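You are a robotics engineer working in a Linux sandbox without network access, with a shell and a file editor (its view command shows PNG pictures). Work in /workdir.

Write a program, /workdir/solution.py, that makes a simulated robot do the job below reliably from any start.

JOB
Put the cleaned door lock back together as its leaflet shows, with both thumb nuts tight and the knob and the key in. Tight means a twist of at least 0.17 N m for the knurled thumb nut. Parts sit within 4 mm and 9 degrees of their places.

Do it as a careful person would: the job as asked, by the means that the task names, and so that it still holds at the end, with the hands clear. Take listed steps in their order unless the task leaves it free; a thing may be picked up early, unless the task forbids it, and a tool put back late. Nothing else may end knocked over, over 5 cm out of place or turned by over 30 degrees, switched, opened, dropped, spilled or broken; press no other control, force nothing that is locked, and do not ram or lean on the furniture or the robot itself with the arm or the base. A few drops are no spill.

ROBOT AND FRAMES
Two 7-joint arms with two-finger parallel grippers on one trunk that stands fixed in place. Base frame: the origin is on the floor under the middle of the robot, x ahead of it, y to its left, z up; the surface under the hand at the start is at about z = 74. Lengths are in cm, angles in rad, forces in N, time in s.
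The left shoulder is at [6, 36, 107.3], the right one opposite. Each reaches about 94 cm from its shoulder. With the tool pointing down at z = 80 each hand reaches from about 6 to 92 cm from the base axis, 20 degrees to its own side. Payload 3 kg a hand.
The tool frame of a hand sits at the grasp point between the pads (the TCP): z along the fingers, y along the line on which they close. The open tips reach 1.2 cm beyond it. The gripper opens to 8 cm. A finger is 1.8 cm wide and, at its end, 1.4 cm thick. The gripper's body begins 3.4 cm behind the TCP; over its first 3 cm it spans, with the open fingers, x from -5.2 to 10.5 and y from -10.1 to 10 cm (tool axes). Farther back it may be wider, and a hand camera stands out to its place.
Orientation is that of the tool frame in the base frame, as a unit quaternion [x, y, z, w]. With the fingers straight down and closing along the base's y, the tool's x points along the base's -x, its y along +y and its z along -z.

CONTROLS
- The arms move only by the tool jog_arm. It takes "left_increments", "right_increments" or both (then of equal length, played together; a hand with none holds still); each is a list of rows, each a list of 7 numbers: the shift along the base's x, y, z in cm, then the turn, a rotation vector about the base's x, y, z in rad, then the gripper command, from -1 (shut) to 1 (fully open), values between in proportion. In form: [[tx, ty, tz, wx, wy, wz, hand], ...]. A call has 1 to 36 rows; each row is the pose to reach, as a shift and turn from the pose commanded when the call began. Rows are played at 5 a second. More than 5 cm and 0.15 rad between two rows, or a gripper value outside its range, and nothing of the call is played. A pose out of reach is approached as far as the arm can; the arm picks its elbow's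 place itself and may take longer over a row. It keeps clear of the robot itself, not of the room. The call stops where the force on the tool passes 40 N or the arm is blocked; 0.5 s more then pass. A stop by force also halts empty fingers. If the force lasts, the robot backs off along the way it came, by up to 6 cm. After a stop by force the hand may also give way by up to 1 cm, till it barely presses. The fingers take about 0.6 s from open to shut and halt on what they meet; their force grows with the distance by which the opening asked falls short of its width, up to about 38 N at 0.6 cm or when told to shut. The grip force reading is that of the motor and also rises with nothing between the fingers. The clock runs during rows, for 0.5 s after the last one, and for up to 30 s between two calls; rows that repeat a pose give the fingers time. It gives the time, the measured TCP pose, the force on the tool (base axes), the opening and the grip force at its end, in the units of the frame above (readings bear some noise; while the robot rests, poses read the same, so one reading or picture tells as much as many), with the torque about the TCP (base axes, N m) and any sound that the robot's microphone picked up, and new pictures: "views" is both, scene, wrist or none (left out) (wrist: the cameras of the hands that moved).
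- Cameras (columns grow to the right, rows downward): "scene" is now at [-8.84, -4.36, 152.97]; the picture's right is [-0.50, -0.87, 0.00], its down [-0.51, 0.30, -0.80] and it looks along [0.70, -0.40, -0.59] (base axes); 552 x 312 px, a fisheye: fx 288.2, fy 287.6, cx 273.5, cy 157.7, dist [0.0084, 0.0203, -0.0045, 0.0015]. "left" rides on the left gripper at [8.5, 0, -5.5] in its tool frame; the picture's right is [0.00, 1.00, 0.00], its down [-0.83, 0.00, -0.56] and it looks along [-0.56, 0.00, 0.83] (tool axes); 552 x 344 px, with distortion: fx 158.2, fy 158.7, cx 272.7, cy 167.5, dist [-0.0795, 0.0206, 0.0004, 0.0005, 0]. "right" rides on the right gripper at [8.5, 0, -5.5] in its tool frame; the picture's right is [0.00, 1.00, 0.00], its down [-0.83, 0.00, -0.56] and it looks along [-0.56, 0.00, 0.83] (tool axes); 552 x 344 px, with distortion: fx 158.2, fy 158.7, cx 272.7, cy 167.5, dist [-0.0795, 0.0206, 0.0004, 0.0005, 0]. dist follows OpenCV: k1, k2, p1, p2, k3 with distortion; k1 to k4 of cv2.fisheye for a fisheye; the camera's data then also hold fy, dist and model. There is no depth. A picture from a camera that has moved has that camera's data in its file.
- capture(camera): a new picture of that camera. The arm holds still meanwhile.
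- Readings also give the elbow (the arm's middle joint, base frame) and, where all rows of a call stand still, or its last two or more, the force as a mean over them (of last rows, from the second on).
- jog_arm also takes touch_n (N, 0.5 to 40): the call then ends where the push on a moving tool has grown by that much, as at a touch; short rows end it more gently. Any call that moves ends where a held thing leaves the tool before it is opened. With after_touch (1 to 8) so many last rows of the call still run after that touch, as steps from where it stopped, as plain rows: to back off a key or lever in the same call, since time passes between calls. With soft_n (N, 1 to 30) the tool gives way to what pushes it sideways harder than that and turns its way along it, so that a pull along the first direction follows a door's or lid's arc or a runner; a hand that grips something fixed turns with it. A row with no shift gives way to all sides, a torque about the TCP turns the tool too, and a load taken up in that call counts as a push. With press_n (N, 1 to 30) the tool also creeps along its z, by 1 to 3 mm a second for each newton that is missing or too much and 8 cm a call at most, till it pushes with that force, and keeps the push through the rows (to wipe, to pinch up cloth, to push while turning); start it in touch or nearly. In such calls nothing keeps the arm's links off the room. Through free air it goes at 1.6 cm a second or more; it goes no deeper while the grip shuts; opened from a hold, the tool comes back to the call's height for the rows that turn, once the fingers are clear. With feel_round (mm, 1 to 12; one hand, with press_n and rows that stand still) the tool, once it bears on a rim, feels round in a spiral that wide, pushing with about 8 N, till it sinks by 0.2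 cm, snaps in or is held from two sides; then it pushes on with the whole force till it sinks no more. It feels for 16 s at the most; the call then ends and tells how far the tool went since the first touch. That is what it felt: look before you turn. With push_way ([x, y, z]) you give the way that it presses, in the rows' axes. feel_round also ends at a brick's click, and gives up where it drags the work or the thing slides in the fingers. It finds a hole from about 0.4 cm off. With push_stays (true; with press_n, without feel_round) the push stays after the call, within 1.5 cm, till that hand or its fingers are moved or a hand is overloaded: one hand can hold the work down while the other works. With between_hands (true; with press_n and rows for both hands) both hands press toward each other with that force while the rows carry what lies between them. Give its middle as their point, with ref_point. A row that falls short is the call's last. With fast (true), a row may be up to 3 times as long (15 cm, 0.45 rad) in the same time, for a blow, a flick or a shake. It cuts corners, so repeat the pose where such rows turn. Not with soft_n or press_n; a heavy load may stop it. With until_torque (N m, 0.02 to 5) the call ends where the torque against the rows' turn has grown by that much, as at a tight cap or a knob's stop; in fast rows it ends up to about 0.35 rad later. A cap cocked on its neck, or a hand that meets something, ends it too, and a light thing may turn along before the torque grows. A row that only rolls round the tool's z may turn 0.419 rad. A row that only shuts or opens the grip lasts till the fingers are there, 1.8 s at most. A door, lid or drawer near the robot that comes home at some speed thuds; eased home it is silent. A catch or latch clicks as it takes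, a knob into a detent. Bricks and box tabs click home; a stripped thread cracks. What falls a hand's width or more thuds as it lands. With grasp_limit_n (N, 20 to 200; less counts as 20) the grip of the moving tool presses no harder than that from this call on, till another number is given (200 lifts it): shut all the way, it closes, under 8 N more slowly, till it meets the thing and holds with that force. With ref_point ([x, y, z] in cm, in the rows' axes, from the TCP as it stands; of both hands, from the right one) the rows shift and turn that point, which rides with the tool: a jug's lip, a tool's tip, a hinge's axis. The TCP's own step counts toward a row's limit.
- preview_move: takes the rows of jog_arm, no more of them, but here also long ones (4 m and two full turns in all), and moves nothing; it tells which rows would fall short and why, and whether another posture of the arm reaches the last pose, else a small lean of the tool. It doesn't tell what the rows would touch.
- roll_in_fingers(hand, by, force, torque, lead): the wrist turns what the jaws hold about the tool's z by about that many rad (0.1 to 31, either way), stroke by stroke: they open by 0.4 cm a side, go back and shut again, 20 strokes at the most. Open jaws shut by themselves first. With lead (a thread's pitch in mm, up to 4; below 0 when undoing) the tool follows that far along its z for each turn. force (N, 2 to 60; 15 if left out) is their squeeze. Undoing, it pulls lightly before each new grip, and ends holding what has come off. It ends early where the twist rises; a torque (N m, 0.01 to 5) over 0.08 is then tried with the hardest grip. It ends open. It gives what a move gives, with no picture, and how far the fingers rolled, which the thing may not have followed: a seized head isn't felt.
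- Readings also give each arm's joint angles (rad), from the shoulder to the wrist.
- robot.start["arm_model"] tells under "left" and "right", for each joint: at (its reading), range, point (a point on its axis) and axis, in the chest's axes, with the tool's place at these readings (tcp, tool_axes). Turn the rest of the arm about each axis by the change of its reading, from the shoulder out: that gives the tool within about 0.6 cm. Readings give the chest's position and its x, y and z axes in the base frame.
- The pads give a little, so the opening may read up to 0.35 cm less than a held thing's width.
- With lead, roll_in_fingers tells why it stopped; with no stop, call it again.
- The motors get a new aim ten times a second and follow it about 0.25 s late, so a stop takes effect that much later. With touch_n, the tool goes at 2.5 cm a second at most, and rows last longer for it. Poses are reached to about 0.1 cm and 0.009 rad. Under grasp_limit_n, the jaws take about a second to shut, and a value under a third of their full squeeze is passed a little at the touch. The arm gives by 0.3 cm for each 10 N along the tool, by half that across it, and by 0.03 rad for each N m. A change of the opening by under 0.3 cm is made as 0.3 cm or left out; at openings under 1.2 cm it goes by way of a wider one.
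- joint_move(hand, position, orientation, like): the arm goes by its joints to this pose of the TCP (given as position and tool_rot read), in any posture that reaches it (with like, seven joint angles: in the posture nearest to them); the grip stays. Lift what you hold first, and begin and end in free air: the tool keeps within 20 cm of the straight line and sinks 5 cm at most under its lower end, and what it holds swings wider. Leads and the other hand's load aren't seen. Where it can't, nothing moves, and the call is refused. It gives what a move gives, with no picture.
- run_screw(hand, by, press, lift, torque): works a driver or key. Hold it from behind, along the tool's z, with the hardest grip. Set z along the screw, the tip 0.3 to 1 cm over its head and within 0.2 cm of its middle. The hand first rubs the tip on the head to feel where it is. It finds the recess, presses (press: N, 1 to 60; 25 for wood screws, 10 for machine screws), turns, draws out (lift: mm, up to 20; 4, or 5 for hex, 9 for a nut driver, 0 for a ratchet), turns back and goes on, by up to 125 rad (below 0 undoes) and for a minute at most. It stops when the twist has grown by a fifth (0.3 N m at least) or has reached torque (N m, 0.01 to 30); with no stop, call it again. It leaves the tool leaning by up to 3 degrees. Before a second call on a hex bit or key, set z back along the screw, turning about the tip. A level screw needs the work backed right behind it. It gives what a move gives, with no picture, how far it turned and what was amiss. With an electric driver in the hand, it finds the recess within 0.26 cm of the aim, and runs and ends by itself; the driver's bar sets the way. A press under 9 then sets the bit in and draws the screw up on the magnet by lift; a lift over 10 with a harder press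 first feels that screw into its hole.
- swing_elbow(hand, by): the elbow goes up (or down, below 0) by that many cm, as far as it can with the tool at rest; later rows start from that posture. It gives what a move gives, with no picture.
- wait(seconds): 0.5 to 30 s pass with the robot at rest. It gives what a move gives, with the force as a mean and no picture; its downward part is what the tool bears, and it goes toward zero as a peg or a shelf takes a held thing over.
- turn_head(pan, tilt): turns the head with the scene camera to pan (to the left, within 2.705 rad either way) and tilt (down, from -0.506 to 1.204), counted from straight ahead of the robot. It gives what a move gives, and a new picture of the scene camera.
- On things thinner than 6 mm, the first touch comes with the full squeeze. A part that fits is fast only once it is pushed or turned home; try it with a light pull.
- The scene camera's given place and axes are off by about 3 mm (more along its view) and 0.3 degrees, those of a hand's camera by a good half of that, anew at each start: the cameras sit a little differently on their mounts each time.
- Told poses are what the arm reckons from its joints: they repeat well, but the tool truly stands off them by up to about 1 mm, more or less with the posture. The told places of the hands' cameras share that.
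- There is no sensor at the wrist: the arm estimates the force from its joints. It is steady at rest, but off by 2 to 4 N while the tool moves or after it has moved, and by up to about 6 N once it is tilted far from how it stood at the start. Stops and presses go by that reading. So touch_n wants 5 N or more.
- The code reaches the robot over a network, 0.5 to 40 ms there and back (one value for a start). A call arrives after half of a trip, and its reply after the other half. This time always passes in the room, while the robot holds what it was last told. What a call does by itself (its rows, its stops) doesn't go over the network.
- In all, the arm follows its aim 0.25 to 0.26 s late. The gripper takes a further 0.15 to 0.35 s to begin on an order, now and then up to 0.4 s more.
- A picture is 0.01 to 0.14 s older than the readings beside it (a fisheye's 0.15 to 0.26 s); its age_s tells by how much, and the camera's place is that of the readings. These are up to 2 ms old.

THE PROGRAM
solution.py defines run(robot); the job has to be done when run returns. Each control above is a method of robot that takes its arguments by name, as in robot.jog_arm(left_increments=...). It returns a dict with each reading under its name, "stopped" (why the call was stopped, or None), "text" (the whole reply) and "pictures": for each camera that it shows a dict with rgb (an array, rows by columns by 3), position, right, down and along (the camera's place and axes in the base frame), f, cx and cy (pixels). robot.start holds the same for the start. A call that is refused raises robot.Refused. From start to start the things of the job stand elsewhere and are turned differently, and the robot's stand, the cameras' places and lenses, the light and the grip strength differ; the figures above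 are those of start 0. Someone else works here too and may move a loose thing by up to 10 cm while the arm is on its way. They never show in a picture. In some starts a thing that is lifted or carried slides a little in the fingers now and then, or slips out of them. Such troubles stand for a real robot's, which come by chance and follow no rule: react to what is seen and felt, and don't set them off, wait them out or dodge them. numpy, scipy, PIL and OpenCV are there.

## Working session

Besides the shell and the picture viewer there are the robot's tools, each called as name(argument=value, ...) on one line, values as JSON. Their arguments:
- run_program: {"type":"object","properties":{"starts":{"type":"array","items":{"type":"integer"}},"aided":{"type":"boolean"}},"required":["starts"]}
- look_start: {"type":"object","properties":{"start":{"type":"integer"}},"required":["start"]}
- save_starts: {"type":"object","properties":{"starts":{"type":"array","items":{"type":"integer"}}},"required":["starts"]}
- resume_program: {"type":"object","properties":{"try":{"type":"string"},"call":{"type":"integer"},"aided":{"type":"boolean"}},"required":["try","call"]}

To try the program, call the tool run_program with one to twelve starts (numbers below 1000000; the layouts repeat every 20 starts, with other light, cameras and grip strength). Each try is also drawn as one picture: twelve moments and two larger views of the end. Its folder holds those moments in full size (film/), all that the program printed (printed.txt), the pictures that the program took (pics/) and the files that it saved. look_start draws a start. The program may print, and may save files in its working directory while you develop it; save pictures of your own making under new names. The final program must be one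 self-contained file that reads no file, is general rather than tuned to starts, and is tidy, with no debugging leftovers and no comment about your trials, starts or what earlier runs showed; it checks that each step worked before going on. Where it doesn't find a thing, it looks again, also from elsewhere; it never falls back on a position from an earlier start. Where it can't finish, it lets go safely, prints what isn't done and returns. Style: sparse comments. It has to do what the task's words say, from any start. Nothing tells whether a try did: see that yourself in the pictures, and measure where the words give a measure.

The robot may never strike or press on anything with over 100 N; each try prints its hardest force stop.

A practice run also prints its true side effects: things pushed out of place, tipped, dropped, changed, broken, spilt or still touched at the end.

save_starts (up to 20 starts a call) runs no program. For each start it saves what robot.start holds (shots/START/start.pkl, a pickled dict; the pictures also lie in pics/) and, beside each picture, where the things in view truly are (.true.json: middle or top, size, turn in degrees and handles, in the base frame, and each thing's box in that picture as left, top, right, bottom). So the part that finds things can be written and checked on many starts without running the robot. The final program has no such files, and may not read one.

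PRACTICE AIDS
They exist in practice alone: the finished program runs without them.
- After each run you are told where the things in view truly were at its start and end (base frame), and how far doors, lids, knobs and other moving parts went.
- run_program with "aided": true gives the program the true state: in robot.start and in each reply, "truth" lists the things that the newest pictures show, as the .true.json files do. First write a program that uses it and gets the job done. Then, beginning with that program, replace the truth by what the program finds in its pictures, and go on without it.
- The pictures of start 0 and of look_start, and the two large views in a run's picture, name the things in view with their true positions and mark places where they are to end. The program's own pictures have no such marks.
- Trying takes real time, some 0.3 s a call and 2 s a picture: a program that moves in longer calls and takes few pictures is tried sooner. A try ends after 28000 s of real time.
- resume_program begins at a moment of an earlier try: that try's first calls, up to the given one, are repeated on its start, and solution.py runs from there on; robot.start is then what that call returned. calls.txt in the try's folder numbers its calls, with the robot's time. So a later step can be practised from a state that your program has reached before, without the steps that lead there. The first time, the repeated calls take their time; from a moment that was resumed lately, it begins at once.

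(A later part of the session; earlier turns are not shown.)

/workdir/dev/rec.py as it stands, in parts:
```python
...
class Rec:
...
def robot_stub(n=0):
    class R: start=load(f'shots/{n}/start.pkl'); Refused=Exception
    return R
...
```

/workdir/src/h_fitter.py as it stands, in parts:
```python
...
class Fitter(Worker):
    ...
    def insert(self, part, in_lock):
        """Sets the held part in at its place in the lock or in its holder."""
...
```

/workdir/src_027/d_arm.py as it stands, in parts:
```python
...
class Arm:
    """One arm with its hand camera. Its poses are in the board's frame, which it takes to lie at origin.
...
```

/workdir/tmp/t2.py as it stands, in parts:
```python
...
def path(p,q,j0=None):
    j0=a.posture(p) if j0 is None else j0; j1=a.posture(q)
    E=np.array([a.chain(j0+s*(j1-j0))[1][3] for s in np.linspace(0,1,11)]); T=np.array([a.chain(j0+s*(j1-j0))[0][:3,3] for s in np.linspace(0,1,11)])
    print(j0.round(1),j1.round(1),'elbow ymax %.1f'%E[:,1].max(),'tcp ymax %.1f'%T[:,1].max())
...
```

run_program(starts=[137,138,146,136,133,145,141,148,131,139], aided=true)

```text
start 137: the program ran to its end; ended at 1206 s after 537 calls; force stops 0; side effects: none; picture: runs/028_start137/film.png
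truly, at the start (base frame, cm): brass latch bolt middle [36.3, 12.4, 75.7], turned -149.0 degrees; coil spring middle [59.3, -14.1, 75.5], turned 71.0 degrees; blued dead bolt middle [34.2, -1.0, 75.7], turned 12.0 degrees; brass lever middle [42.0, -21.5, 76.1], turned -90.0 degrees; copper lever middle [36.0, -21.5, 76.1], turned -90.0 degrees; black lock cover middle [54.5, 11.5, 76.6], turned -90.0 degrees; brass door knob middle [57.0, -24.7, 78.1], turned 116.0 degrees; old door key middle [51.2, -29.1, 78.3], turned -90.0 degrees; knurled thumb nut middle [35.4, -14.3, 75.5], turned -18.0 degrees; knurled thumb nut middle [27.3, 4.4, 75.2], turned 88.0 degrees; black lock case middle [48.0, -6.5, 76.4], turned -90.0 degrees; folded grey t-shirt middle [55.6, -46.3, 77.1], turned -89.0 degrees; pale plywood board middle [45.0, -6.5, 75.9], turned -90.0 degrees; folded grey t-shirt middle [55.4, -47.1, 75.0], turned -91.0 degrees; teal t-shirt middle [59.3, 36.3, 77.9], its own corners (two of the hem, then the upper outer ends) [[62.0, 32.1, 74.5], [58.3, 36.1, 74.5], [62.1, 47.7, 74.5], [62.9, 39.3, 74.5]], the middle of its top edge [61.4, 39.5, 80.2], 16% lying open; door lock leaflet middle [78.5, -9.3, 87.3], turned -85.0 degrees
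truly, at the end (base frame, cm): brass latch bolt middle [50.6, -3.5, 76.1], turned -90.0 degrees; coil spring middle [50.8, -11.3, 75.9], turned 90.0 degrees; blued dead bolt middle [46.7, -2.2, 76.1], turned -90.0 degrees; brass lever middle [46.7, -4.6, 75.9], turned -90.0 degrees; copper lever middle [46.7, -4.6, 76.3], turned -88.0 degrees; black lock cover middle [48.3, -5.9, 77.7], turned -90.0 degrees; brass door knob middle [50.8, -8.1, 78.9], turned -86.0 degrees; old door key middle [44.6, -4.5, 78.7], turned -91.0 degrees; knurled thumb nut middle [49.0, -0.9, 77.9], turned 78.0 degrees; knurled thumb nut middle [46.0, -11.3, 77.9], turned 78.0 degrees; scrap tray middle [34.9, -43.3, 75.1], turned -90.0 degrees; folded grey t-shirt middle [55.6, -46.3, 77.1], turned -89.0 degrees; folded grey t-shirt middle [55.4, -47.1, 75.0], turned -91.0 degrees
the spring doesn't go in
The lock is together.

start 138: the program ran to its end; ended at 1266 s after 592 calls; force stops 0; side effects: none; picture: runs/028_start138/film.png
truly, at the start (base frame, cm): brass latch bolt middle [32.4, 12.9, 75.7], turned 8.0 degrees; brass follower middle [59.5, -24.9, 75.7], turned -179.0 degrees; coil spring middle [26.6, -9.6, 74.6], turned 50.0 degrees; blued dead bolt middle [34.2, 21.0, 75.4], turned -168.0 degrees; brass lever middle [42.0, -21.5, 76.1], turned -90.0 degrees; copper lever middle [36.0, -21.5, 76.1], turned -90.0 degrees; black lock cover middle [54.5, 11.5, 76.6], turned -90.0 degrees; brass door knob middle [58.7, -19.5, 78.1], turned -1.0 degrees; old door key middle [51.2, -29.1, 78.3], turned -90.0 degrees; knurled thumb nut middle [37.8, -31.3, 75.5], turned 70.0 degrees; knurled thumb nut middle [30.0, -16.9, 75.5], turned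 82.0 degrees; teal t-shirt middle [59.3, 36.3, 77.9], its own corners (two of the hem, then the upper outer ends) [[62.0, 32.1, 74.5], [58.3, 36.1, 74.5], [62.1, 47.7, 74.5], [62.9, 39.3, 74.5]], the middle of its top edge [61.4, 39.5, 80.2], 16% lying open; scrap tray middle [34.9, -43.3, 75.1], turned -90.0 degrees; folded grey t-shirt middle [55.6, -46.3, 77.1], turned -89.0 degrees; door lock leaflet middle [77.9, -1.5, 87.3], turned -83.0 degrees; white wash basket middle [58.5, 37.5, 77.7], turned -90.0 degrees
truly, at the end (base frame, cm): brass latch bolt middle [49.8, -3.7, 76.1], turned -91.0 degrees; blued dead bolt middle [45.9, -2.5, 76.1], turned -91.0 degrees; brass lever middle [45.9, -4.8, 75.9], turned -92.0 degrees; copper lever middle [45.9, -4.8, 76.3], turned -92.0 degrees; black lock cover middle [47.4, -6.1, 77.7], turned -91.0 degrees; brass door knob middle [49.7, -8.4, 78.9], turned 87.0 degrees; old door key middle [43.7, -4.6, 78.7], turned -92.0 degrees; knurled thumb nut middle [48.2, -1.1, 77.9], turned -156.0 degrees; knurled thumb nut middle [44.9, -11.5, 77.9], turned -58.0 degrees; scrap tray middle [34.9, -43.3, 75.1], turned -90.0 degrees; folded grey t-shirt middle [55.6, -46.3, 77.1], turned -89.0 degrees; folded grey t-shirt middle [55.4, -47.1, 75.0], turned -91.0 degrees
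the follower isn't where it was
the right arm was stopped on its way: stopped in row 8 (right hand): the held thing left the tool
The lock is together.

start 146: the program ran to its end; ended at 884 s after 502 calls; force stops 0; side effects: none; picture: runs/028_start146/film.png
truly, at the start (base frame, cm): brass latch bolt middle [43.5, 10.9, 75.7], turned -90.0 degrees; brass follower middle [62.8, -13.8, 75.0], turned 107.0 degrees; blued dead bolt middle [38.4, 11.2, 75.7], turned -88.0 degrees; brass lever middle [42.0, -21.5, 76.1], turned -90.0 degrees; copper lever middle [36.0, -21.5, 76.1], turned -90.0 degrees; black lock cover middle [54.5, 11.5, 76.6], turned -90.0 degrees; brass door knob middle [30.2, -29.8, 78.1], turned 4.0 degrees; old door key middle [51.3, -29.1, 78.3], turned -90.0 degrees; knurled thumb nut middle [57.8, -12.8, 75.5], turned -169.0 degrees; knurled thumb nut middle [29.6, -24.3, 75.5], turned 172.0 degrees; teal t-shirt middle [59.3, 36.3, 77.9], its own corners (two of the hem, then the upper outer ends) [[62.0, 32.1, 74.5], [58.3, 36.1, 74.5], [62.1, 47.8, 74.5], [62.9, 39.3, 74.5]], the middle of its top edge [61.4, 39.5, 80.2], 16% lying open; white wash basket middle [58.5, 37.5, 77.7], turned -90.0 degrees; folded grey t-shirt middle [55.6, -46.3, 77.1], turned -89.0 degrees; folded grey t-shirt middle [55.4, -47.1, 75.0], turned -91.0 degrees; black lock case middle [48.0, -6.5, 76.4], turned -90.0 degrees; door lock leaflet middle [79.5, -11.4, 87.3], turned -95.0 degrees
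truly, at the end (base frame, cm): brass latch bolt middle [50.5, -4.3, 76.1], turned -89.0 degrees; brass follower middle [50.7, -9.0, 76.1], turned 92.0 degrees; blued dead bolt middle [46.5, -3.2, 76.1], turned -89.0 degrees; brass lever middle [46.6, -5.6, 75.9], turned -90.0 degrees; black lock cover middle [48.2, -6.8, 77.7], turned -89.0 degrees; brass door knob middle [30.2, -29.8, 78.1], turned 4.0 degrees; old door key middle [51.3, -29.1, 78.3], turned -90.0 degrees; knurled thumb nut middle [48.8, -1.9, 77.9], turned 41.0 degrees; knurled thumb nut middle [29.6, -24.3, 75.5], turned 172.0 degrees; scrap tray middle [34.9, -43.3, 75.1], turned -90.0 degrees; folded grey t-shirt middle [55.6, -46.3, 77.1], turned -89.0 degrees; folded grey t-shirt middle [55.4, -47.1, 75.0], turned -91.0 degrees
the right hand doesn't get to its place
the right arm was stopped on its way: out of reach
the right arm was stopped on its way: out of reach
the right arm was stopped on its way: out of reach
the right arm was stopped on its way: out of reach
the right arm was stopped on its way: out of reach
the right arm was stopped on its way: out of reach
the right arm was stopped on its way: out of reach
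the right arm was stopped on its way: out of reach
the right arm was stopped on its way: out of reach
the right arm was stopped on its way: out of reach
the right arm was stopped on its way: out of reach
the right arm was stopped on its way: out of reach
the right arm was stopped on its way: out of reach
giving up on the second nut
Not done: second nut, key, knob.

start 136: the program ran to its end; ended at 1566 s after 816 calls; force stops 1, the hardest at 57 N; side effects: none; picture: runs/028_start136/film.png
truly, at the start (base frame, cm): brass latch bolt middle [39.9, 12.5, 75.7], turned 95.0 degrees; coil spring middle [62.3, -5.7, 74.6], turned -90.0 degrees; blued dead bolt middle [31.8, -2.5, 75.7], turned 11.0 degrees; brass lever middle [42.0, -21.5, 76.1], turned -90.0 degrees; copper lever middle [36.0, -21.5, 76.1], turned -90.0 degrees; black lock cover middle [54.5, 11.5, 76.6], turned -90.0 degrees; brass door knob middle [58.7, -24.6, 78.1], turned 82.0 degrees; old door key middle [51.2, -29.1, 78.3], turned -90.0 degrees; knurled thumb nut middle [29.4, -26.5, 75.5], turned 72.0 degrees; knurled thumb nut middle [27.5, -11.0, 74.9], turned -48.0 degrees; door lock leaflet middle [76.8, -0.7, 87.3], turned -85.0 degrees; folded grey t-shirt middle [55.6, -46.3, 77.1], turned -89.0 degrees; folded grey t-shirt middle [55.4, -47.1, 75.0], turned -91.0 degrees; teal t-shirt middle [59.3, 36.3, 77.9], its own corners (two of the hem, then the upper outer ends) [[62.0, 32.1, 74.5], [58.3, 36.1, 74.5], [62.1, 47.7, 74.5], [62.9, 39.3, 74.5]], the middle of its top edge [61.4, 39.5, 80.2], 16% lying open; black lock case middle [48.0, -6.5, 76.4], turned -90.0 degrees; white wash basket middle [58.5, 37.5, 77.7], turned -90.0 degrees
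truly, at the end (base frame, cm): brass latch bolt middle [50.7, -3.9, 76.1], turned -90.0 degrees; coil spring middle [62.3, -5.7, 74.6], turned -90.0 degrees; blued dead bolt middle [46.7, -2.7, 76.1], turned -90.0 degrees; brass lever middle [46.7, -5.2, 75.9], turned -90.0 degrees; black lock cover middle [48.3, -6.4, 77.7], turned -90.0 degrees; brass door knob middle [58.7, -24.6, 78.1], turned 82.0 degrees; old door key middle [51.3, -29.1, 78.3], turned -90.0 degrees; knurled thumb nut middle [36.8, -3.3, 75.5], turned 12.0 degrees; knurled thumb nut middle [27.5, -11.0, 74.9], turned -48.0 degrees; scrap tray middle [34.9, -43.3, 75.1], turned -90.0 degrees; folded grey t-shirt middle [55.6, -46.3, 77.1], turned -89.0 degrees; folded grey t-shirt middle [55.4, -47.1, 75.0], turned -91.0 degrees
the spring is not to be found
the spring is not to be found
the right arm was stopped on its way: stopped in row 13 (right hand): the held thing left the tool
the first nut has slid in the fingers
the first nut has slid in the fingers
the first nut has slid in the fingers
the first nut has slid in the fingers
the first nut slipped out
the first nut has slid in the fingers
giving up on the first nut
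Not done: first nut, second nut, key, knob.

start 133: the program ran to its end; ended at 1291 s after 609 calls; force stops 0; side effects: none; picture: runs/028_start133/film.png
truly, at the start (base frame, cm): brass latch bolt middle [42.6, 10.6, 75.7], turned 73.0 degrees; brass follower middle [39.3, -11.2, 75.7], turned 45.0 degrees; coil spring middle [51.7, 20.9, 74.6], turned 7.0 degrees; blued dead bolt middle [34.5, 9.2, 75.7], turned -90.0 degrees; brass lever middle [42.0, -21.5, 76.1], turned -90.0 degrees; copper lever middle [36.0, -21.5, 76.1], turned -90.0 degrees; black lock cover middle [54.5, 11.5, 76.6], turned -90.0 degrees; brass door knob middle [60.4, -18.0, 78.1], turned -169.0 degrees; old door key middle [51.3, -29.1, 78.3], turned -90.0 degrees; knurled thumb nut middle [33.9, -0.3, 75.5], turned -58.0 degrees; knurled thumb nut middle [29.7, -22.6, 75.5], turned -171.0 degrees; teal t-shirt middle [59.3, 36.3, 77.9], its own corners (two of the hem, then the upper outer ends) [[62.0, 32.1, 74.5], [58.3, 36.1, 74.5], [62.1, 47.8, 74.5], [62.9, 39.3, 74.5]], the middle of its top edge [61.4, 39.5, 80.2], 16% lying open; white wash basket middle [58.5, 37.5, 77.7], turned -90.0 degrees; black lock case middle [48.0, -6.5, 76.4], turned -90.0 degrees; pale plywood board middle [45.0, -6.5, 75.9], turned -90.0 degrees; folded grey t-shirt middle [55.6, -46.3, 77.1], turned -89.0 degrees
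truly, at the end (base frame, cm): brass latch bolt middle [50.5, -3.9, 76.1], turned -88.0 degrees; brass follower middle [50.6, -8.7, 76.1], turned -94.0 degrees; coil spring middle [50.6, -12.0, 75.9], turned -91.0 degrees; blued dead bolt middle [46.5, -3.0, 76.1], turned -89.0 degrees; brass lever middle [46.5, -5.3, 75.9], turned -89.0 degrees; copper lever middle [46.5, -5.3, 76.3], turned -89.0 degrees; black lock cover middle [48.1, -6.6, 77.7], turned -89.0 degrees; brass door knob middle [50.5, -8.7, 78.9], turned -94.0 degrees; old door key middle [44.3, -5.2, 78.7], turned -89.0 degrees; knurled thumb nut middle [45.8, -12.0, 77.9], turned -153.0 degrees; knurled thumb nut middle [48.7, -1.5, 77.9], turned -65.0 degrees; scrap tray middle [34.9, -43.3, 75.1], turned -90.0 degrees; folded grey t-shirt middle [55.6, -46.3, 77.1], turned -89.0 degrees; folded grey t-shirt middle [55.4, -47.1, 75.0], turned -91.0 degrees
the dead bolt doesn't go in
the fingers didn't get down to the spring
The lock is together.

start 145: the program ran to its end; ended at 1639 s after 754 calls; force stops 1, the hardest at 40 N; side effects: none; picture: runs/028_start145/film.png
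truly, at the start (base frame, cm): brass latch bolt middle [39.6, 18.1, 75.7], turned 92.0 degrees; brass follower middle [35.1, -34.7, 74.8], turned -161.0 degrees; coil spring middle [40.2, -3.8, 75.5], turned -175.0 degrees; blued dead bolt middle [32.7, 4.0, 75.7], turned 131.0 degrees; brass lever middle [42.0, -21.5, 76.1], turned -90.0 degrees; copper lever middle [36.0, -21.5, 76.1], turned -90.0 degrees; black lock cover middle [54.5, 11.5, 76.6], turned -90.0 degrees; brass door knob middle [58.7, -15.2, 78.1], turned -177.0 degrees; old door key middle [51.2, -29.1, 78.3], turned -90.0 degrees; knurled thumb nut middle [58.0, -27.3, 75.5], turned 103.0 degrees; knurled thumb nut middle [55.6, -31.7, 75.5], turned -148.0 degrees; black lock case middle [48.0, -6.5, 76.4], turned -90.0 degrees; pale plywood board middle [45.0, -6.5, 75.9], turned -90.0 degrees; folded grey t-shirt middle [55.6, -46.3, 77.1], turned -89.0 degrees; scrap tray middle [34.9, -43.3, 75.1], turned -90.0 degrees; folded grey t-shirt middle [55.4, -47.1, 75.0], turned -91.0 degrees
truly, at the end (base frame, cm): brass follower middle [51.1, -8.7, 76.1], turned 87.0 degrees; blued dead bolt middle [47.4, -2.6, 76.1], turned -94.0 degrees; black lock cover middle [48.8, -6.5, 77.7], turned -93.0 degrees; brass door knob middle [51.1, -8.7, 78.9], turned 177.0 degrees; old door key middle [45.1, -5.1, 78.7], turned -93.0 degrees; knurled thumb nut middle [46.1, -11.7, 77.9], turned 46.0 degrees; knurled thumb nut middle [49.8, -1.5, 77.9], turned 70.0 degrees; scrap tray middle [34.9, -43.4, 75.1], turned -90.0 degrees; folded grey t-shirt middle [55.6, -46.3, 77.1], turned -89.0 degrees; folded grey t-shirt middle [55.4, -47.1, 75.0], turned -91.0 degrees
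the latch doesn't go in
the grip on the follower failed
the grip on the follower failed
the first nut slipped out
The lock is together.

start 141: the program ran to its end; ended at 1556 s after 736 calls; force stops 0; side effects: none; picture: runs/028_start141/film.png
truly, at the start (base frame, cm): brass latch bolt middle [62.2, -13.1, 75.5], turned 90.0 degrees; brass follower middle [39.0, 11.7, 75.7], turned 123.0 degrees; coil spring middle [55.3, -16.5, 75.5], turned -27.0 degrees; blued dead bolt middle [39.3, 20.6, 75.7], turned 143.0 degrees; brass lever middle [42.0, -21.5, 76.1], turned -90.0 degrees; copper lever middle [36.0, -21.5, 76.1], turned -90.0 degrees; black lock cover middle [54.5, 11.5, 76.6], turned -90.0 degrees; brass door knob middle [57.9, -28.3, 78.1], turned -20.0 degrees; old door key middle [51.2, -29.1, 78.3], turned -90.0 degrees; knurled thumb nut middle [34.1, -31.7, 75.5], turned -11.0 degrees; knurled thumb nut middle [56.7, -9.6, 75.5], turned -171.0 degrees; black lock case middle [48.0, -6.5, 76.4], turned -90.0 degrees; pale plywood board middle [45.0, -6.5, 75.9], turned -90.0 degrees; folded grey t-shirt middle [55.6, -46.3, 77.1], turned -89.0 degrees; scrap tray middle [34.9, -43.3, 75.1], turned -90.0 degrees; folded grey t-shirt middle [55.4, -47.1, 75.0], turned -91.0 degrees
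truly, at the end (base frame, cm): brass latch bolt middle [51.1, -4.0, 76.1], turned -88.0 degrees; brass follower middle [51.3, -8.6, 76.1], turned 98.0 degrees; coil spring middle [51.4, -11.9, 75.9], turned -88.0 degrees; blued dead bolt middle [47.1, -2.9, 76.1], turned -88.0 degrees; brass lever middle [47.1, -5.3, 75.9], turned -88.0 degrees; copper lever middle [47.1, -5.3, 76.3], turned -87.0 degrees; black lock cover middle [48.8, -6.5, 77.7], turned -88.0 degrees; brass door knob middle [51.3, -8.6, 78.9], turned -81.0 degrees; old door key middle [45.0, -5.2, 78.7], turned -88.0 degrees; knurled thumb nut middle [46.6, -12.0, 77.9], turned 23.0 degrees; knurled thumb nut middle [49.3, -1.5, 77.9], turned 75.0 degrees; scrap tray middle [34.9, -43.3, 75.1], turned -90.0 degrees; folded grey t-shirt middle [55.6, -46.3, 77.1], turned -89.0 degrees; folded grey t-shirt middle [55.4, -47.1, 75.0], turned -91.0 degrees
the right arm was stopped on its way: stopped in row 16 (right hand): the held thing left the tool
the right arm was stopped on its way: stopped in row 6 (right hand): the held thing left the tool
the latch doesn't go in
The lock is together.

start 148: the program ran to its end; ended at 1397 s after 588 calls; force stops 0; side effects: none; picture: runs/028_start148/film.png
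truly, at the start (base frame, cm): brass latch bolt middle [43.1, 14.2, 75.7], turned -110.0 degrees; brass follower middle [34.3, -31.8, 75.7], turned 70.0 degrees; coil spring middle [38.1, -2.9, 75.5], turned 138.0 degrees; blued dead bolt middle [33.0, 18.3, 75.7], turned 53.0 degrees; brass lever middle [42.0, -21.5, 76.1], turned -90.0 degrees; copper lever middle [36.0, -21.5, 76.1], turned -90.0 degrees; black lock cover middle [54.5, 11.5, 76.6], turned -90.0 degrees; brass door knob middle [64.6, -8.9, 75.5], turned -88.0 degrees; old door key middle [51.2, -29.1, 78.3], turned -90.0 degrees; knurled thumb nut middle [29.3, -9.8, 75.5], turned -131.0 degrees; knurled thumb nut middle [58.0, -4.6, 75.5], turned 71.0 degrees; teal t-shirt middle [59.3, 36.3, 77.9], its own corners (two of the hem, then the upper outer ends) [[62.0, 32.1, 74.5], [58.3, 36.1, 74.5], [62.1, 47.7, 74.5], [62.9, 39.3, 74.5]], the middle of its top edge [61.4, 39.5, 80.2], 16% lying open; folded grey t-shirt middle [55.6, -46.3, 77.1], turned -89.0 degrees; white wash basket middle [58.5, 37.5, 77.7], turned -90.0 degrees; folded grey t-shirt middle [55.4, -47.1, 75.0], turned -91.0 degrees; black lock case middle [48.0, -6.5, 76.4], turned -90.0 degrees
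truly, at the end (base frame, cm): brass latch bolt middle [50.6, -4.7, 76.1], turned -94.0 degrees; brass follower middle [50.3, -9.4, 76.1], turned 82.0 degrees; coil spring middle [50.1, -12.7, 75.9], turned 86.0 degrees; blued dead bolt middle [46.7, -3.3, 76.1], turned -94.0 degrees; brass lever middle [46.6, -5.7, 75.9], turned -92.0 degrees; copper lever middle [46.5, -5.7, 76.3], turned -92.0 degrees; black lock cover middle [48.1, -7.1, 77.7], turned -94.0 degrees; brass door knob middle [50.3, -9.4, 78.9], turned -9.0 degrees; old door key middle [44.4, -5.5, 78.7], turned -91.0 degrees; knurled thumb nut middle [45.3, -12.3, 77.9], turned 173.0 degrees; knurled thumb nut middle [49.1, -2.1, 77.9], turned 110.0 degrees; scrap tray middle [34.9, -43.3, 75.1], turned -90.0 degrees; folded grey t-shirt middle [55.6, -46.3, 77.1], turned -89.0 degrees; folded grey t-shirt middle [55.4, -47.1, 75.0], turned -91.0 degrees
the right arm was stopped on its way: stopped in row 3 (right hand): the held thing left the tool
the follower slipped out
The lock is together.

start 131: the program ran to its end; ended at 1715 s after 825 calls; force stops 0; side effects: none; picture: runs/028_start131/film.png
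truly, at the start (base frame, cm): brass latch bolt middle [42.7, 8.9, 75.7], turned 124.0 degrees; brass follower middle [54.8, -19.5, 75.7], turned 4.0 degrees; coil spring middle [56.0, -11.6, 75.5], turned 72.0 degrees; blued dead bolt middle [32.4, 9.4, 75.7], turned -84.0 degrees; brass lever middle [42.0, -21.5, 76.1], turned -90.0 degrees; copper lever middle [36.0, -21.5, 76.1], turned -90.0 degrees; black lock cover middle [54.5, 11.5, 76.6], turned -90.0 degrees; brass door knob middle [27.8, -12.1, 77.2], turned -85.0 degrees; old door key middle [51.2, -29.1, 78.3], turned -90.0 degrees; knurled thumb nut middle [30.5, -6.3, 75.5], turned 123.0 degrees; knurled thumb nut middle [62.2, -19.4, 75.1], turned 101.0 degrees; folded grey t-shirt middle [55.6, -46.3, 77.1], turned -89.0 degrees; folded grey t-shirt middle [55.4, -47.1, 75.0], turned -91.0 degrees; black lock case middle [48.0, -6.5, 76.4], turned -90.0 degrees; pale plywood board middle [45.0, -6.5, 75.9], turned -90.0 degrees; scrap tray middle [34.9, -43.3, 75.1], turned -90.0 degrees
truly, at the end (base frame, cm): brass latch bolt middle [51.1, -4.1, 76.1], turned -90.0 degrees; brass follower middle [51.3, -8.9, 76.1], turned 89.0 degrees; blued dead bolt middle [47.1, -3.1, 76.1], turned -89.0 degrees; brass lever middle [47.2, -5.5, 75.9], turned -89.0 degrees; copper lever middle [47.2, -5.5, 76.3], turned -88.0 degrees; black lock cover middle [48.8, -6.7, 77.7], turned -89.0 degrees; brass door knob middle [51.3, -8.9, 78.9], turned 88.0 degrees; old door key middle [45.0, -5.3, 78.7], turned -91.0 degrees; knurled thumb nut middle [49.4, -1.7, 77.9], turned 118.0 degrees; knurled thumb nut middle [46.5, -12.2, 77.9], turned 174.0 degrees; scrap tray middle [34.9, -43.3, 75.1], turned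 -90.0 degrees; folded grey t-shirt middle [55.6, -46.3, 77.1], turned -89.0 degrees; folded grey t-shirt middle [55.4, -47.1, 75.0], turned -91.0 degrees
the dead bolt doesn't go in
the latch doesn't go in
the latch has slid in the fingers
the follower has slid in the fingers
the first nut has slid in the fingers
The lock is together.

start 139: the program ran to its end; ended at 1604 s after 689 calls; force stops 0; side effects: none; picture: runs/028_start139/film.png
truly, at the start (base frame, cm): brass latch bolt middle [43.5, 10.9, 75.7], turned -90.0 degrees; brass follower middle [35.6, 7.5, 75.7], turned -123.0 degrees; coil spring middle [47.5, -31.9, 75.5], turned 13.0 degrees; blued dead bolt middle [57.5, -10.1, 75.7], turned 90.0 degrees; brass lever middle [42.0, -21.5, 76.1], turned -90.0 degrees; copper lever middle [36.0, -21.5, 76.1], turned -90.0 degrees; black lock cover middle [54.5, 11.5, 76.6], turned -90.0 degrees; brass door knob middle [55.9, -24.7, 78.1], turned 63.0 degrees; old door key middle [51.3, -29.1, 78.3], turned -90.0 degrees; knurled thumb nut middle [29.2, -30.6, 75.5], turned -45.0 degrees; knurled thumb nut middle [62.3, -17.8, 75.0], turned 127.0 degrees; door lock leaflet middle [80.0, -3.0, 87.3], turned -91.0 degrees; scrap tray middle [34.9, -43.3, 75.1], turned -90.0 degrees; folded grey t-shirt middle [55.6, -46.3, 77.1], turned -89.0 degrees; folded grey t-shirt middle [55.4, -47.1, 75.0], turned -91.0 degrees; teal t-shirt middle [59.3, 36.3, 77.9], its own corners (two of the hem, then the upper outer ends) [[62.0, 32.1, 74.5], [58.3, 36.1, 74.5], [62.1, 47.8, 74.5], [62.9, 39.3, 74.5]], the middle of its top edge [61.4, 39.5, 80.2], 16% lying open
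truly, at the end (base frame, cm): brass latch bolt middle [50.8, -4.3, 76.1], turned -92.0 degrees; coil spring middle [50.6, -12.2, 75.9], turned -92.0 degrees; blued dead bolt middle [46.9, -2.9, 76.1], turned -92.0 degrees; brass lever middle [46.8, -5.3, 75.9], turned -92.0 degrees; black lock cover middle [48.4, -6.7, 77.7], turned -92.0 degrees; brass door knob middle [50.7, -8.9, 78.9], turned 88.0 degrees; old door key middle [44.7, -5.2, 78.7], turned -92.0 degrees; knurled thumb nut middle [49.2, -1.7, 77.9], turned 66.0 degrees; knurled thumb nut middle [45.8, -12.0, 77.9], turned 168.0 degrees; scrap tray middle [34.9, -43.3, 75.1], turned -90.0 degrees; folded grey t-shirt middle [55.6, -46.7, 77.1], turned -90.0 degrees; folded grey t-shirt middle [55.4, -47.3, 75.0], turned -92.0 degrees
the right arm was stopped on its way: stopped in row 2 (right hand): the held thing left the tool
the second nut has slid in the fingers
the right arm was stopped on its way: stopped in row 4 (right hand): the held thing left the tool
The lock is together.
```

```bash
cd /workdir
cat dev/lg.sh; grep -n "doesn't get to its place" runs/028_start146/log.txt | head -3; tail -62 runs/028_start146/log.txt | head -34 | cut -c1-230
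```

```text
#!/bin/bash
# usage: lg.sh run [from-regex] [count] [exclude-regex]   (first match only)
f=$(ls -d /workdir/runs/*$1* | tail -1)/log.txt
n=$(grep -n -m1 -E "${2:-.}" $f | cut -d: -f1)
tail -n +$n $f | grep -v -E "${4:-^$}" | head -${3:-40} | sed -E 's/jog_arm stopped in row ([0-9]+) \(right hand\): TOUCH/T\1/; s/ [0-9]+s\]/]/; s/ +/ /g; s/true-est/te/; s/-0\.0 /0 /g; s/the right arm was stopped on its way/WAY/' | cut -c1-${W:-170}
123:[390 793s] grip TROUBLE the right hand doesn't get to its place
[443 835s]    ! jog_arm right hand out of reach, approached as far as the arm can: row 1 (row 1: the arm would meet the robot's body; short by 2.0 cm and 0.0 rad)
[444 836s]    ! jog_arm right hand out of reach, approached as far as the arm can: row 1 (row 1: the arm would meet the robot's body; short by 2.5 cm and 0.0 rad)
[444 836s] recover  
[445 837s]    ! jog_arm right hand out of reach, approached as far as the arm can: row 1 (row 1: the arm would meet the robot's body; short by 3.8 cm and 0.0 rad)
[446 837s]    ! jog_arm right hand out of reach, approached as far as the arm can: row 1 (row 1: the arm would meet the robot's body; short by 3.2 cm and 0.0 rad)
[448 839s]    ! jog_arm right hand out of reach, approached as far as the arm can: row 1 (row 1: the arm would meet the robot's body; short by 0.5 cm and 0.0 rad)
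[449 840s]    ! jog_arm right hand out of reach, approached as far as the arm can: row 1 (row 1: the arm would meet the robot's body; short by 1.0 cm and 0.0 rad)
[450 841s]    ! jog_arm right hand out of reach, approached as far as the arm can: row 1 (row 1: the arm would meet the robot's body; short by 1.5 cm and 0.0 rad)
[451 841s]    ! jog_arm right hand out of reach, approached as far as the arm can: row 1 (row 1: the arm would meet the robot's body; short by 2.0 cm and 0.0 rad)
[452 842s]    ! jog_arm right hand out of reach, approached as far as the arm can: row 1 (row 1: the arm would meet the robot's body; short by 2.5 cm and 0.0 rad)
[452 842s] recover  
[453 843s]    ! jog_arm right hand out of reach, approached as far as the arm can: row 1 (row 1: the arm would meet the robot's body; short by 3.8 cm and 0.0 rad)
[454 844s]    ! jog_arm right hand out of reach, approached as far as the arm can: row 1 (row 1: the arm would meet the robot's body; short by 3.2 cm and 0.0 rad)
[456 845s]    ! jog_arm right hand out of reach, approached as far as the arm can: row 1 (row 1: the arm would meet the robot's body; short by 0.5 cm and 0.0 rad)
[457 846s]    ! jog_arm right hand out of reach, approached as far as the arm can: row 1 (row 1: the arm would meet the robot's body; short by 1.0 cm and 0.0 rad)
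[458 847s]    ! jog_arm right hand out of reach, approached as far as the arm can: row 1 (row 1: the arm would meet the robot's body; short by 1.5 cm and 0.0 rad)
[459 848s]    ! jog_arm right hand out of reach, approached as far as the arm can: row 1 (row 1: the arm would meet the robot's body; short by 2.0 cm and 0.0 rad)
[460 848s]    ! jog_arm right hand out of reach, approached as far as the arm can: row 1 (row 1: the arm would meet the robot's body; short by 2.5 cm and 0.0 rad)
[460 848s] recover  
[461 849s]    ! jog_arm right hand out of reach, approached as far as the arm can: row 1 (row 1: the arm would meet the robot's body; short by 3.8 cm and 0.0 rad)
[462 850s]    ! jog_arm right hand out of reach, approached as far as the arm can: row 1 (row 1: the arm would meet the robot's body; short by 3.2 cm and 0.0 rad)
[464 852s]    ! jog_arm right hand out of reach, approached as far as the arm can: row 1 (row 1: the arm would meet the robot's body; short by 0.5 cm and 0.0 rad)
[465 852s]    ! jog_arm right hand out of reach, approached as far as the arm can: row 1 (row 1: the arm would meet the robot's body; short by 1.0 cm and 0.0 rad)
[466 853s]    ! jog_arm right hand out of reach, approached as far as the arm can: row 1 (row 1: the arm would meet the robot's body; short by 1.5 cm and 0.0 rad)
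[467 854s]    ! jog_arm right hand out of reach, approached as far as the arm can: row 1 (row 1: the arm would meet the robot's body; short by 2.0 cm and 0.0 rad)
[468 854s]    ! jog_arm right hand out of reach, approached as far as the arm can: row 1 (row 1: the arm would meet the robot's body; short by 2.5 cm and 0.0 rad)
[468 854s] recover  
[469 855s]    ! jog_arm right hand out of reach, approached as far as the arm can: row 1 (row 1: the arm would meet the robot's body; short by 3.8 cm and 0.0 rad)
[470 856s]    ! jog_arm right hand out of reach, approached as far as the arm can: row 1 (row 1: the arm would meet the robot's body; short by 3.2 cm and 0.0 rad)
[472 858s]    ! jog_arm right hand out of reach, approached as far as the arm can: row 1 (row 1: the arm would meet the robot's body; short by 0.5 cm and 0.0 rad)
[473 859s]    ! jog_arm right hand out of reach, approached as far as the arm can: row 1 (row 1: the arm would meet the robot's body; short by 1.0 cm and 0.0 rad)
[474 859s]    ! jog_arm right hand out of reach, approached as far as the arm can: row 1 (row 1: the arm would meet the robot's body; short by 1.5 cm and 0.0 rad)
[475 860s]    ! jog_arm right hand out of reach, approached as far as the arm can: row 1 (row 1: the arm would meet the robot's body; short by 2.0 cm and 0.0 rad)
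[476 861s]    ! jog_arm right hand out of reach, approached as far as the arm can: row 1 (row 1: the arm would meet the robot's body; short by 2.5 cm and 0.0 rad)
```

```bash
cd /workdir && grep -v "check_case\|swing_to" runs/028_start136/log.txt | grep -n "" | grep -i "spring\|survey\|nut\|TROUBLE\|stop" | cut -c1-200 | head -80
```

```text
2:[26 58s]    ! jog_arm stopped in row 12 (right hand): TOUCH
4:[47 86s] survey dea:0.95@-4,-16 bra:1.20@15,-6 cop:1.13@15,-12 lat:1.07@-19,-8 fol:0.91@-13,-20 spr:0.24@23,6 cov:1.16@-18,6 fir:1.10@20,-19 sec:1.03@4,-20 key:0.95@23,3 kno:0.86@18,11 (49s)
55:[230 409s] inspect v66 spring 0.29 [20.79  5.46 -0.  ] yaw 179.2 tilt 0.0 true-est [-21.59   8.79  -0.86] yaw 0 tilt 0 
56:[249 437s] survey spr:0.50@20,-18 cov:1.12@-18,6 fir:1.02@5,-21 sec:0.55@20,-19 key:0.76@23,3 kno:0.92@18,11 (28s)
57:[258 475s] inspect v77 spring 0.33 [ 17.6  -19.34   2.3 ] yaw -155.1 tilt 84.5 true-est [-18.95  33.36  -2.62] yaw 0 tilt 0 
58:[276 502s] survey spr:0.27@-10,-1 cov:1.16@-18,6 fir:1.06@20,-19 sec:0.88@4,-21 key:0.88@23,3 kno:0.93@18,11 (29s)
59:[282 536s] inspect v89 spring 0.13 [-9.52 -1.24 -0.33] yaw 89.5 tilt 0.4 true-est [ 8.73 15.49 -0.53] yaw 0 tilt 0 
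60:[300 559s] survey spr:0.28@4,-21 cov:1.14@-18,6 fir:1.10@20,-19 sec:0.64@4,-21 key:0.94@23,3 kno:0.80@18,11 (29s)
61:[306 593s] inspect v101 spring 0.37 [  5.61 -21.09  -0.9 ] yaw 90.2 tilt 0.0 true-est [-6.4  35.35  0.04] yaw 0 tilt 0 
62:[312 604s] inspect v101 spring 0.23 [  6.   -21.09   0.77] yaw -105.0 tilt 62.1 true-est [-6.94 34.84 -1.31] yaw 0 tilt 0 
63:[312 604s] inspect v101 spring ASTRAY 0.40 [  4.57 -20.5    0.17] yaw -36.3 tilt 59.6 true-est [-5.79 35.04 -0.73] yaw 0 tilt 0 
64:[332 640s] survey spr:0.64@-1,14 cov:1.13@-18,6 fir:1.09@20,-19 sec:1.02@5,-21 key:0.77@23,3 kno:0.87@18,11 (29s)
65:[338 673s] inspect v115 spring ASTRAY 0.57 [5.46 2.44 0.  ] yaw 1.1 tilt 0.0 true-est [-6.26 11.82 -0.86] yaw 0 tilt 0 
66:[344 682s] inspect v118 spring ASTRAY 0.56 [ 2.49 -1.08 -0.13] yaw 90.0 tilt 2.8 true-est [-3.25 15.33 -0.73] yaw 0 tilt 0 
68:[350 692s] inspect v121 spring ASTRAY 0.63 [5.4  2.3  0.26] yaw -1.6 tilt 0.0 true-est [-6.2  11.95 -1.12] yaw 0 tilt 0 
69:[356 701s] inspect v124 spring ASTRAY 0.60 [ 2.36 -1.09  0.  ] yaw 89.8 tilt 0.0 true-est [-3.15 15.35 -0.86] yaw 0 tilt 0 
70:[362 710s] inspect v127 spring ASTRAY 0.59 [5.47 2.43 0.  ] yaw -1.2 tilt 0.0 true-est [-6.26 11.83 -0.86] yaw 0 tilt 0 
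71:[368 720s] inspect v130 spring ASTRAY 0.59 [ 2.36 -1.1   0.  ] yaw 90.0 tilt 0.0 true-est [-3.15 15.36 -0.86] yaw 0 tilt 0 
72:[374 729s] inspect v133 spring ASTRAY 0.62 [5.44 2.29 0.28] yaw -1.9 tilt 4.7 true-est [-6.19 11.96 -1.14] yaw 0 tilt 0 
73:[380 739s] inspect v136 spring ASTRAY 0.58 [ 2.37 -1.08 -0.  ] yaw 90.1 tilt 0.0 true-est [-3.17 15.34 -0.86] yaw 0 tilt 0 
75:[386 748s] inspect v139 spring ASTRAY 0.45 [ 2.48 -1.08 -0.  ] yaw 90.2 tilt 0.0 true-est [-3.27 15.33 -0.86] yaw 0 tilt 0 
76:[392 761s] inspect v139 spring 0.00 [0.81 1.44 0.01] yaw -71.7 tilt 7.8 true-est [-1.65 12.88 -0.86] yaw 0 tilt 0 
77:[392 761s] inspect v139 spring ASTRAY 0.59 [ 5.41  2.47 -0.  ] yaw 0.0 tilt 0.0 true-est [-6.2  11.79 -0.86] yaw 0 tilt 0 (7s)
78:[398 777s] inspect v145 spring ASTRAY 0.47 [5.42 2.55 0.  ] yaw -0.3 tilt 0.0 true-est [-6.22 11.71 -0.86] yaw 0 tilt 0 
79:[404 788s] inspect v145 spring 0.38 [5.42 2.55 0.  ] yaw 179.9 tilt 0.0 true-est [-6.22 11.71 -0.86] yaw 0 tilt 0 
80:[404 788s] inspect v145 spring ASTRAY 0.48 [5.45 2.4  0.14] yaw -1.0 tilt 2.1 true-est [-6.22 11.87 -1.  ] yaw 0 tilt 0 (6s)
92:[448 868s] inspect v161 first nut 0.97 [ 19.96 -18.67  -0.  ] yaw 162.4 tilt 0.0 true-est [ 0.02  0.01 -0.01] yaw 162 tilt 0 
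93:[448 868s] next_move right first nut cost 0.1 open 4.2 lean 3 -> [  6.   -14.     0.03] yaw -90.0 tilt 0.0 (33s)
97:[456 914s] grip first nut v164 0.56 w 2.30/2.38 F 42.0 hold [.03 0 -.07] 
99:[460 920s]    ! jog_arm stopped in row 13 (right hand): the held thing left the tool
101:[474 938s] inspect v166 first nut ASTRAY 0.99 [  4.34 -15.84   1.27] yaw -117.6 tilt 176.9 true-est [-0.03 -0.02  0.02] yaw 36 tilt 180 
102:[480 947s] inspect v169 first nut ASTRAY 0.96 [  4.39 -15.85   1.27] yaw -110.0 tilt 175.5 true-est [-0.06  0.02  0.02] yaw 36 tilt 180 
103:[480 947s] next_move right first nut cost 8.4 open 4.2 lean 1 -> [  2.99 -14.05   1.4 ] yaw 118.6 tilt 175.5 
104:[486 963s] grip first nut v172 0.47 w 2.30/2.38 F 41.9 hold [.06 0 .02] 
107:[501 986s] inspect v174 first nut 0.92 [  2.89 -13.94   1.34] yaw 125.3 tilt 173.7 true-est [ 0.02  0.01 -0.06] yaw -96 tilt 180 
108:[501 986s] next_move right first nut cost 8.2 open 4.2 lean 1 -> [  3.05 -13.95   1.43] yaw 7.9 tilt 173.7 
109:[507 1000s] grip first nut v177 0.33 w 2.28/2.38 F 41.8 hold [-.08 0 0] 
112:[524 1027s] inspect v179 first nut 0.53 [  2.89 -13.9    1.32] yaw 12.5 tilt 175.1 true-est [ 1.53 -6.63 -0.63] yaw 42 tilt 17 
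113:[530 1037s] inspect v179 first nut 0.31 [  2.89 -13.91   1.33] yaw 14.0 tilt 174.9 true-est [ 1.53 -6.62 -0.64] yaw 42 tilt 17 
114:[530 1037s] inspect v179 first nut ASTRAY 0.61 [  4.32 -20.89  -0.19] yaw -82.6 tilt 16.3 true-est [ 0.01  0.23 -0.39] yaw 42 tilt 17 
115:[550 1070s] survey fir:0.97@-4,-9 sec:0.90@4,-21 key:0.89@23,3 kno:0.90@18,11 (25s)
116:[556 1100s] inspect v194 first nut 0.93 [-4.36 -9.02  1.31] yaw 118.8 tilt 174.0 true-est [-0.02  0.01 -0.02] yaw 159 tilt 180 
117:[556 1100s] next_move right first nut cost 8.6 open 4.2 lean 2 -> [ -3.06 -11.03   1.42] yaw 164.1 tilt 174.0 
118:[562 1113s] grip first nut v197 0.32 w 2.25/2.38 F 42.1 hold [0 0 .03] 
119:[564 1115s] check_hold TROUBLE the first nut has slid in the fingers
120:[564 1115s] lift TROUBLE the first nut has slid in the fingers
123:[583 1148s] inspect v199 first nut 0.96 [ -3.27 -10.93   1.3 ] yaw -2.2 tilt 174.3 true-est [ 0.09  0.01 -0.02] yaw 19 tilt 180 
124:[583 1148s] next_move right first nut cost 8.4 open 4.2 lean 2 -> [ -3.06 -10.98   1.42] yaw -2.6 tilt 174.3 
125:[593 1169s] grip first nut v202 0.32 w 2.30/2.38 F 41.6 hold [.01 0 0] 
126:[595 1171s] check_hold TROUBLE the first nut has slid in the fingers
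127:[595 1171s] lift TROUBLE the first nut has slid in the fingers
130:[611 1195s] inspect v204 first nut 0.94 [ -3.13 -11.06   1.33] yaw -78.8 tilt 174.2 true-est [ 0.05  0.03 -0.04] yaw -54 tilt 180 
131:[611 1195s] next_move right first nut cost 9.1 open 4.2 lean 1 -> [ -2.95 -11.04   1.48] yaw 71.1 tilt 174.2 
132:[618 1214s] grip first nut v207 0.36 w 2.30/2.38 F 42.3 hold [0 0 .02] 
135:[636 1244s] inspect v209 first nut 0.85 [ -3.02 -11.     1.3 ] yaw 66.3 tilt 172.8 true-est [ 0.02 -0.02 -0.02] yaw 96 tilt 180 
136:[636 1244s] next_move right first nut cost 8.5 open 4.2 lean 3 -> [ -2.94 -11.05   1.45] yaw 104.2 tilt 172.8 
137:[643 1265s] grip first nut v212 0.36 w 2.25/2.38 F 42.4 hold [.01 0 -.03] 
138:[645 1267s] check_hold TROUBLE the first nut has slid in the fingers
139:[645 1267s] lift TROUBLE the first nut has slid in the fingers
142:[662 1293s] inspect v214 first nut 0.93 [ -3.08 -11.09   1.32] yaw -125.2 tilt 175.1 true-est [ 0.    0.05 -0.03] yaw -113 tilt 180 
143:[662 1293s] next_move right first nut cost 9.3 open 4.2 lean 4 -> [ -3.01 -11.06   1.48] yaw -40.9 tilt 175.1 
144:[668 1306s] grip first nut v217 0.42 w 2.30/2.38 F 42.1 hold [.05 0 .04] 
147:[683 1328s] inspect v219 first nut 0.94 [ -2.94 -10.92   1.28] yaw 0.8 tilt 177.9 true-est [-0.05 -0.03  0.01] yaw -29 tilt 180 
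148:[683 1328s] next_move right first nut cost 8.8 open 4.2 lean 3 -> [ -3.02 -10.98   1.35] yaw 159.4 tilt 177.9 
149:[689 1343s] grip first nut v222 0.37 w 2.28/2.38 F 42.2 hold [-.01 0 .06] 
152:[707 1370s] inspect v224 first nut 0.97 [ -2.97 -10.81   1.27] yaw 162.4 tilt 175.5 true-est [-0.03 -0.08  0.02] yaw 130 tilt 180 
153:[707 1370s] next_move right first nut cost 8.5 open 4.2 lean 1 -> [ -3.02 -11.05   1.39] yaw -20.4 tilt 175.5 
154:[714 1389s] grip first nut v227 0.36 w 2.30/2.38 F 42.1 hold [.04 0 -.04] 
157:[732 1415s] inspect v229 first nut 0.87 [ -3.14 -10.63   1.33] yaw 161.3 tilt 170.7 true-est [-0.01 -0.11 -0.05] yaw -53 tilt 180 
158:[732 1415s] next_move right first nut cost 8.6 open 4.2 lean 1 -> [ -3.04 -10.9    1.48] yaw 165.6 tilt 170.7 
159:[739 1433s] grip first nut v232 0.33 w 2.30/2.38 F 42.1 hold [.06 0 .04] 
160:[741 1435s] check_hold TROUBLE the first nut has slid in the fingers
161:[741 1435s] lift TROUBLE the first nut has slid in the fingers
164:[757 1457s] inspect v234 first nut 0.92 [ -2.92 -11.15   1.3 ] yaw -161.3 tilt 174.2 true-est [ 0.04  0.01 -0.01] yaw -23 tilt 180 
165:[757 1457s] next_move right first nut cost 9.2 open 4.2 lean 1 -> [ -2.95 -11.04   1.43] yaw -26.9 tilt 174.2 
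166:[763 1472s]    ! jog_arm stops so far: 1, the hardest at 57 N stopped in row 2 (right hand): the force on the tool passed its limit at 57 N (the readings are from after the stop)
167:[763 1472s] grip first nut v237 0.45 w 2.28/2.38 F 41.9 hold [.06 0 .19] 
170:[778 1494s] inspect v239 first nut 0.92 [ -2.9  -10.86   1.27] yaw -29.6 tilt 176.9 true-est [-0.09 -0.06  0.02] yaw 112 tilt 180 
171:[778 1494s] next_move right first nut cost 9.1 open 4.2 lean 1 -> [ -3.03 -10.98   1.37] yaw 78.9 tilt 176.9 
172:[783 1507s]    ! jog_arm stops so far: 1, the hardest at 57 N stopped in row 10 (right hand): TOUCH
```

```bash
cd /workdir && sed -n 108,132p runs/028_start146/log.txt | cut -c1-210; python - <<'E'
import sys; sys.path.insert(0,'dev')
from rec import *
R=Rec('028_start146')
for i,r in list(enumerate(R.r))[-9:]:
    print(i,r['n'],r['tag'][-30:],r['pose'][:3,3].round(1),'x',r['pose'][:3,0].round(1),r['joints'].round(2))
A=Arm(robot_stub(6),'right'); print(A.limits.T, A.pivots[0])
E
sed -n 384,394p runs/028_start146/calls.txt
```

```text
[353 709s]    ! roll_in_fingers fingers rolled: 15.708 strokes: 6
[354 732s]    ! roll_in_fingers fingers rolled: 0.733 strokes: 2 stopped: the twist at the wrist rose to the torque asked for
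[355 744s]    ! roll_in_fingers fingers rolled: 0.035 strokes: 2 stopped: the twist at the wrist rose to the torque asked for
[362 754s] bear_down True rolled 34.3 fit 0.60 off [-.15 .12] z 4.93 F 25 23 Tz 0.00 nutyaw 130 
[370 763s] verify v113 fir ok 0.60/0.61[0 .01 0](0 0 4) true-est [ 0.14 -0.01 -0.01] yaw 131 tilt 0 lock 0.44 [.37 .17 0](0 0 1) case te [.12 .01] 1 nutyaw 130
      others  
[380 780s] inspect v116 second nut 1.04 [ 17.76 -18.39  -0.  ] yaw -83.6 tilt 0.0 true-est [ 0.14 -0.02 -0.05] yaw -98 tilt 0 
[380 780s] next_move right second nut cost 0.7 open 3.4 lean 6 -> [  6.   -14.     0.03] yaw -90.0 tilt 0.0 
[383 789s]    ! jog_arm right hand out of reach, approached as far as the arm can: row 10 (row 10: the arm would meet the robot's body; short by 0.4 cm and 0.0 rad)
[384 789s]    ! jog_arm right hand out of reach, approached as far as the arm can: row 1 (row 1: the arm would meet the robot's body; short by 0.3 cm and 0.0 rad)
[385 790s]    ! jog_arm right hand out of reach, approached as far as the arm can: row 1 (row 1: joint 4 at its end (1 is at the shoulder); short by 0.8 cm and 0.0 rad)
[386 791s]    ! jog_arm right hand out of reach, approached as far as the arm can: row 1 (row 1: joint 4 at its end (1 is at the shoulder); short by 1.3 cm and 0.0 rad)
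[387 792s]    ! jog_arm right hand out of reach, approached as far as the arm can: row 1 (row 1: joint 4 at its end (1 is at the shoulder); short by 1.8 cm and 0.0 rad)
[389 792s]    ! jog_arm right hand out of reach, approached as far as the arm can: row 1 (row 1: joint 4 at its end (1 is at the shoulder); short by 0.9 cm and 0.0 rad)
[390 793s]    ! jog_arm right hand out of reach, approached as far as the arm can: row 1 (row 1: joint 4 at its end (1 is at the shoulder); short by 1.8 cm and 0.0 rad)
[390 793s] grip TROUBLE the right hand doesn't get to its place
[392 795s]    ! jog_arm right hand out of reach, approached as far as the arm can: row 1 (row 1: the arm would meet the robot's body; short by 0.5 cm and 0.0 rad)
[393 796s]    ! jog_arm right hand out of reach, approached as far as the arm can: row 1 (row 1: the arm would meet the robot's body; short by 1.0 cm and 0.0 rad)
[394 797s]    ! jog_arm right hand out of reach, approached as far as the arm can: row 1 (row 1: the arm would meet the robot's body; short by 1.5 cm and 0.0 rad)
[395 797s]    ! jog_arm right hand out of reach, approached as far as the arm can: row 1 (row 1: the arm would meet the robot's body; short by 2.0 cm and 0.0 rad)
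[396 798s]    ! jog_arm right hand out of reach, approached as far as the arm can: row 1 (row 1: the arm would meet the robot's body; short by 2.5 cm and 0.0 rad)
[396 798s] recover  
[397 799s]    ! jog_arm right hand out of reach, approached as far as the arm can: row 1 (row 1: the arm would meet the robot's body; short by 3.8 cm and 0.0 rad)
[398 800s]    ! jog_arm right hand out of reach, approached as far as the arm can: row 1 (row 1: the arm would meet the robot's body; short by 3.2 cm and 0.0 rad)
[400 802s]    ! jog_arm right hand out of reach, approached as far as the arm can: row 1 (row 1: the arm would meet the robot's body; short by 0.5 cm and 0.0 rad)
111 348 /insert/check_hold [49.  -1.5 79.7] x [-1.  -0.3  0. ] [ 0.52  0.5   0.14  2.19 -0.15  0.47  0.51]
112 357 /tighten/bear_down [48.9 -2.  81.3] x [-0.4 -0.9 -0. ] [ 0.58  0.44  0.09  2.22 -0.08  0.47 -0.49]
113 366 /verify [52.6  5.5 83.9] x [-1.  0.  0.] [ 0.87  0.56 -0.15  1.93  0.13  0.66  0.64]
114 368 /verify [52.6 -8.5 83.9] x [-1. -0. -0.] [ 0.75  0.38 -0.21  2.25  0.15  0.52  0.43]
115 370 /verify [59.6 -3.3 83.9] x [-0.5  0.9  0. ] [ 0.89  0.6  -0.36  1.9   0.32  0.7   1.39]
116 372  [ 40.2 -26.2  83.9] x [-0.5  0.9 -0. ] [ 0.87 -0.01 -0.59  2.86 -0.03  0.29  1.36]
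117 376  [ 32.7 -21.2  83.9] x [-0.9  0.5 -0. ] [ 0.46 -0.13  0.06  3.02  0.02  0.26  1.02]
118 380  [ 36.6 -32.7  83.9] x [-1.  0. -0.] [ 0.33 -0.13 -0.26  3.01 -0.13  0.26  0.19]
119 388 /grip [ 29.9 -24.   80.4] x [-0.4 -0.9  0.1] [ 1.68 -0.05 -1.35  3.03 -0.58  0.23 -0.24]
[[-2.862 -1.728 -2.862  0.105 -2.862 -0.576 -3.648]
 [ 2.862  1.728  2.862  3.037  2.862  3.124  2.077]] [  5.973 -35.981 107.29 ]
384 789.4 s jog_arm
385 790.1 s jog_arm
386 790.8 s jog_arm
387 791.5 s jog_arm
388 791.5 s capture
389 792.2 s jog_arm
390 793.0 s jog_arm
391 794.5 s jog_arm
392 795.2 s jog_arm
393 795.9 s jog_arm
394 796.6 s jog_arm
```

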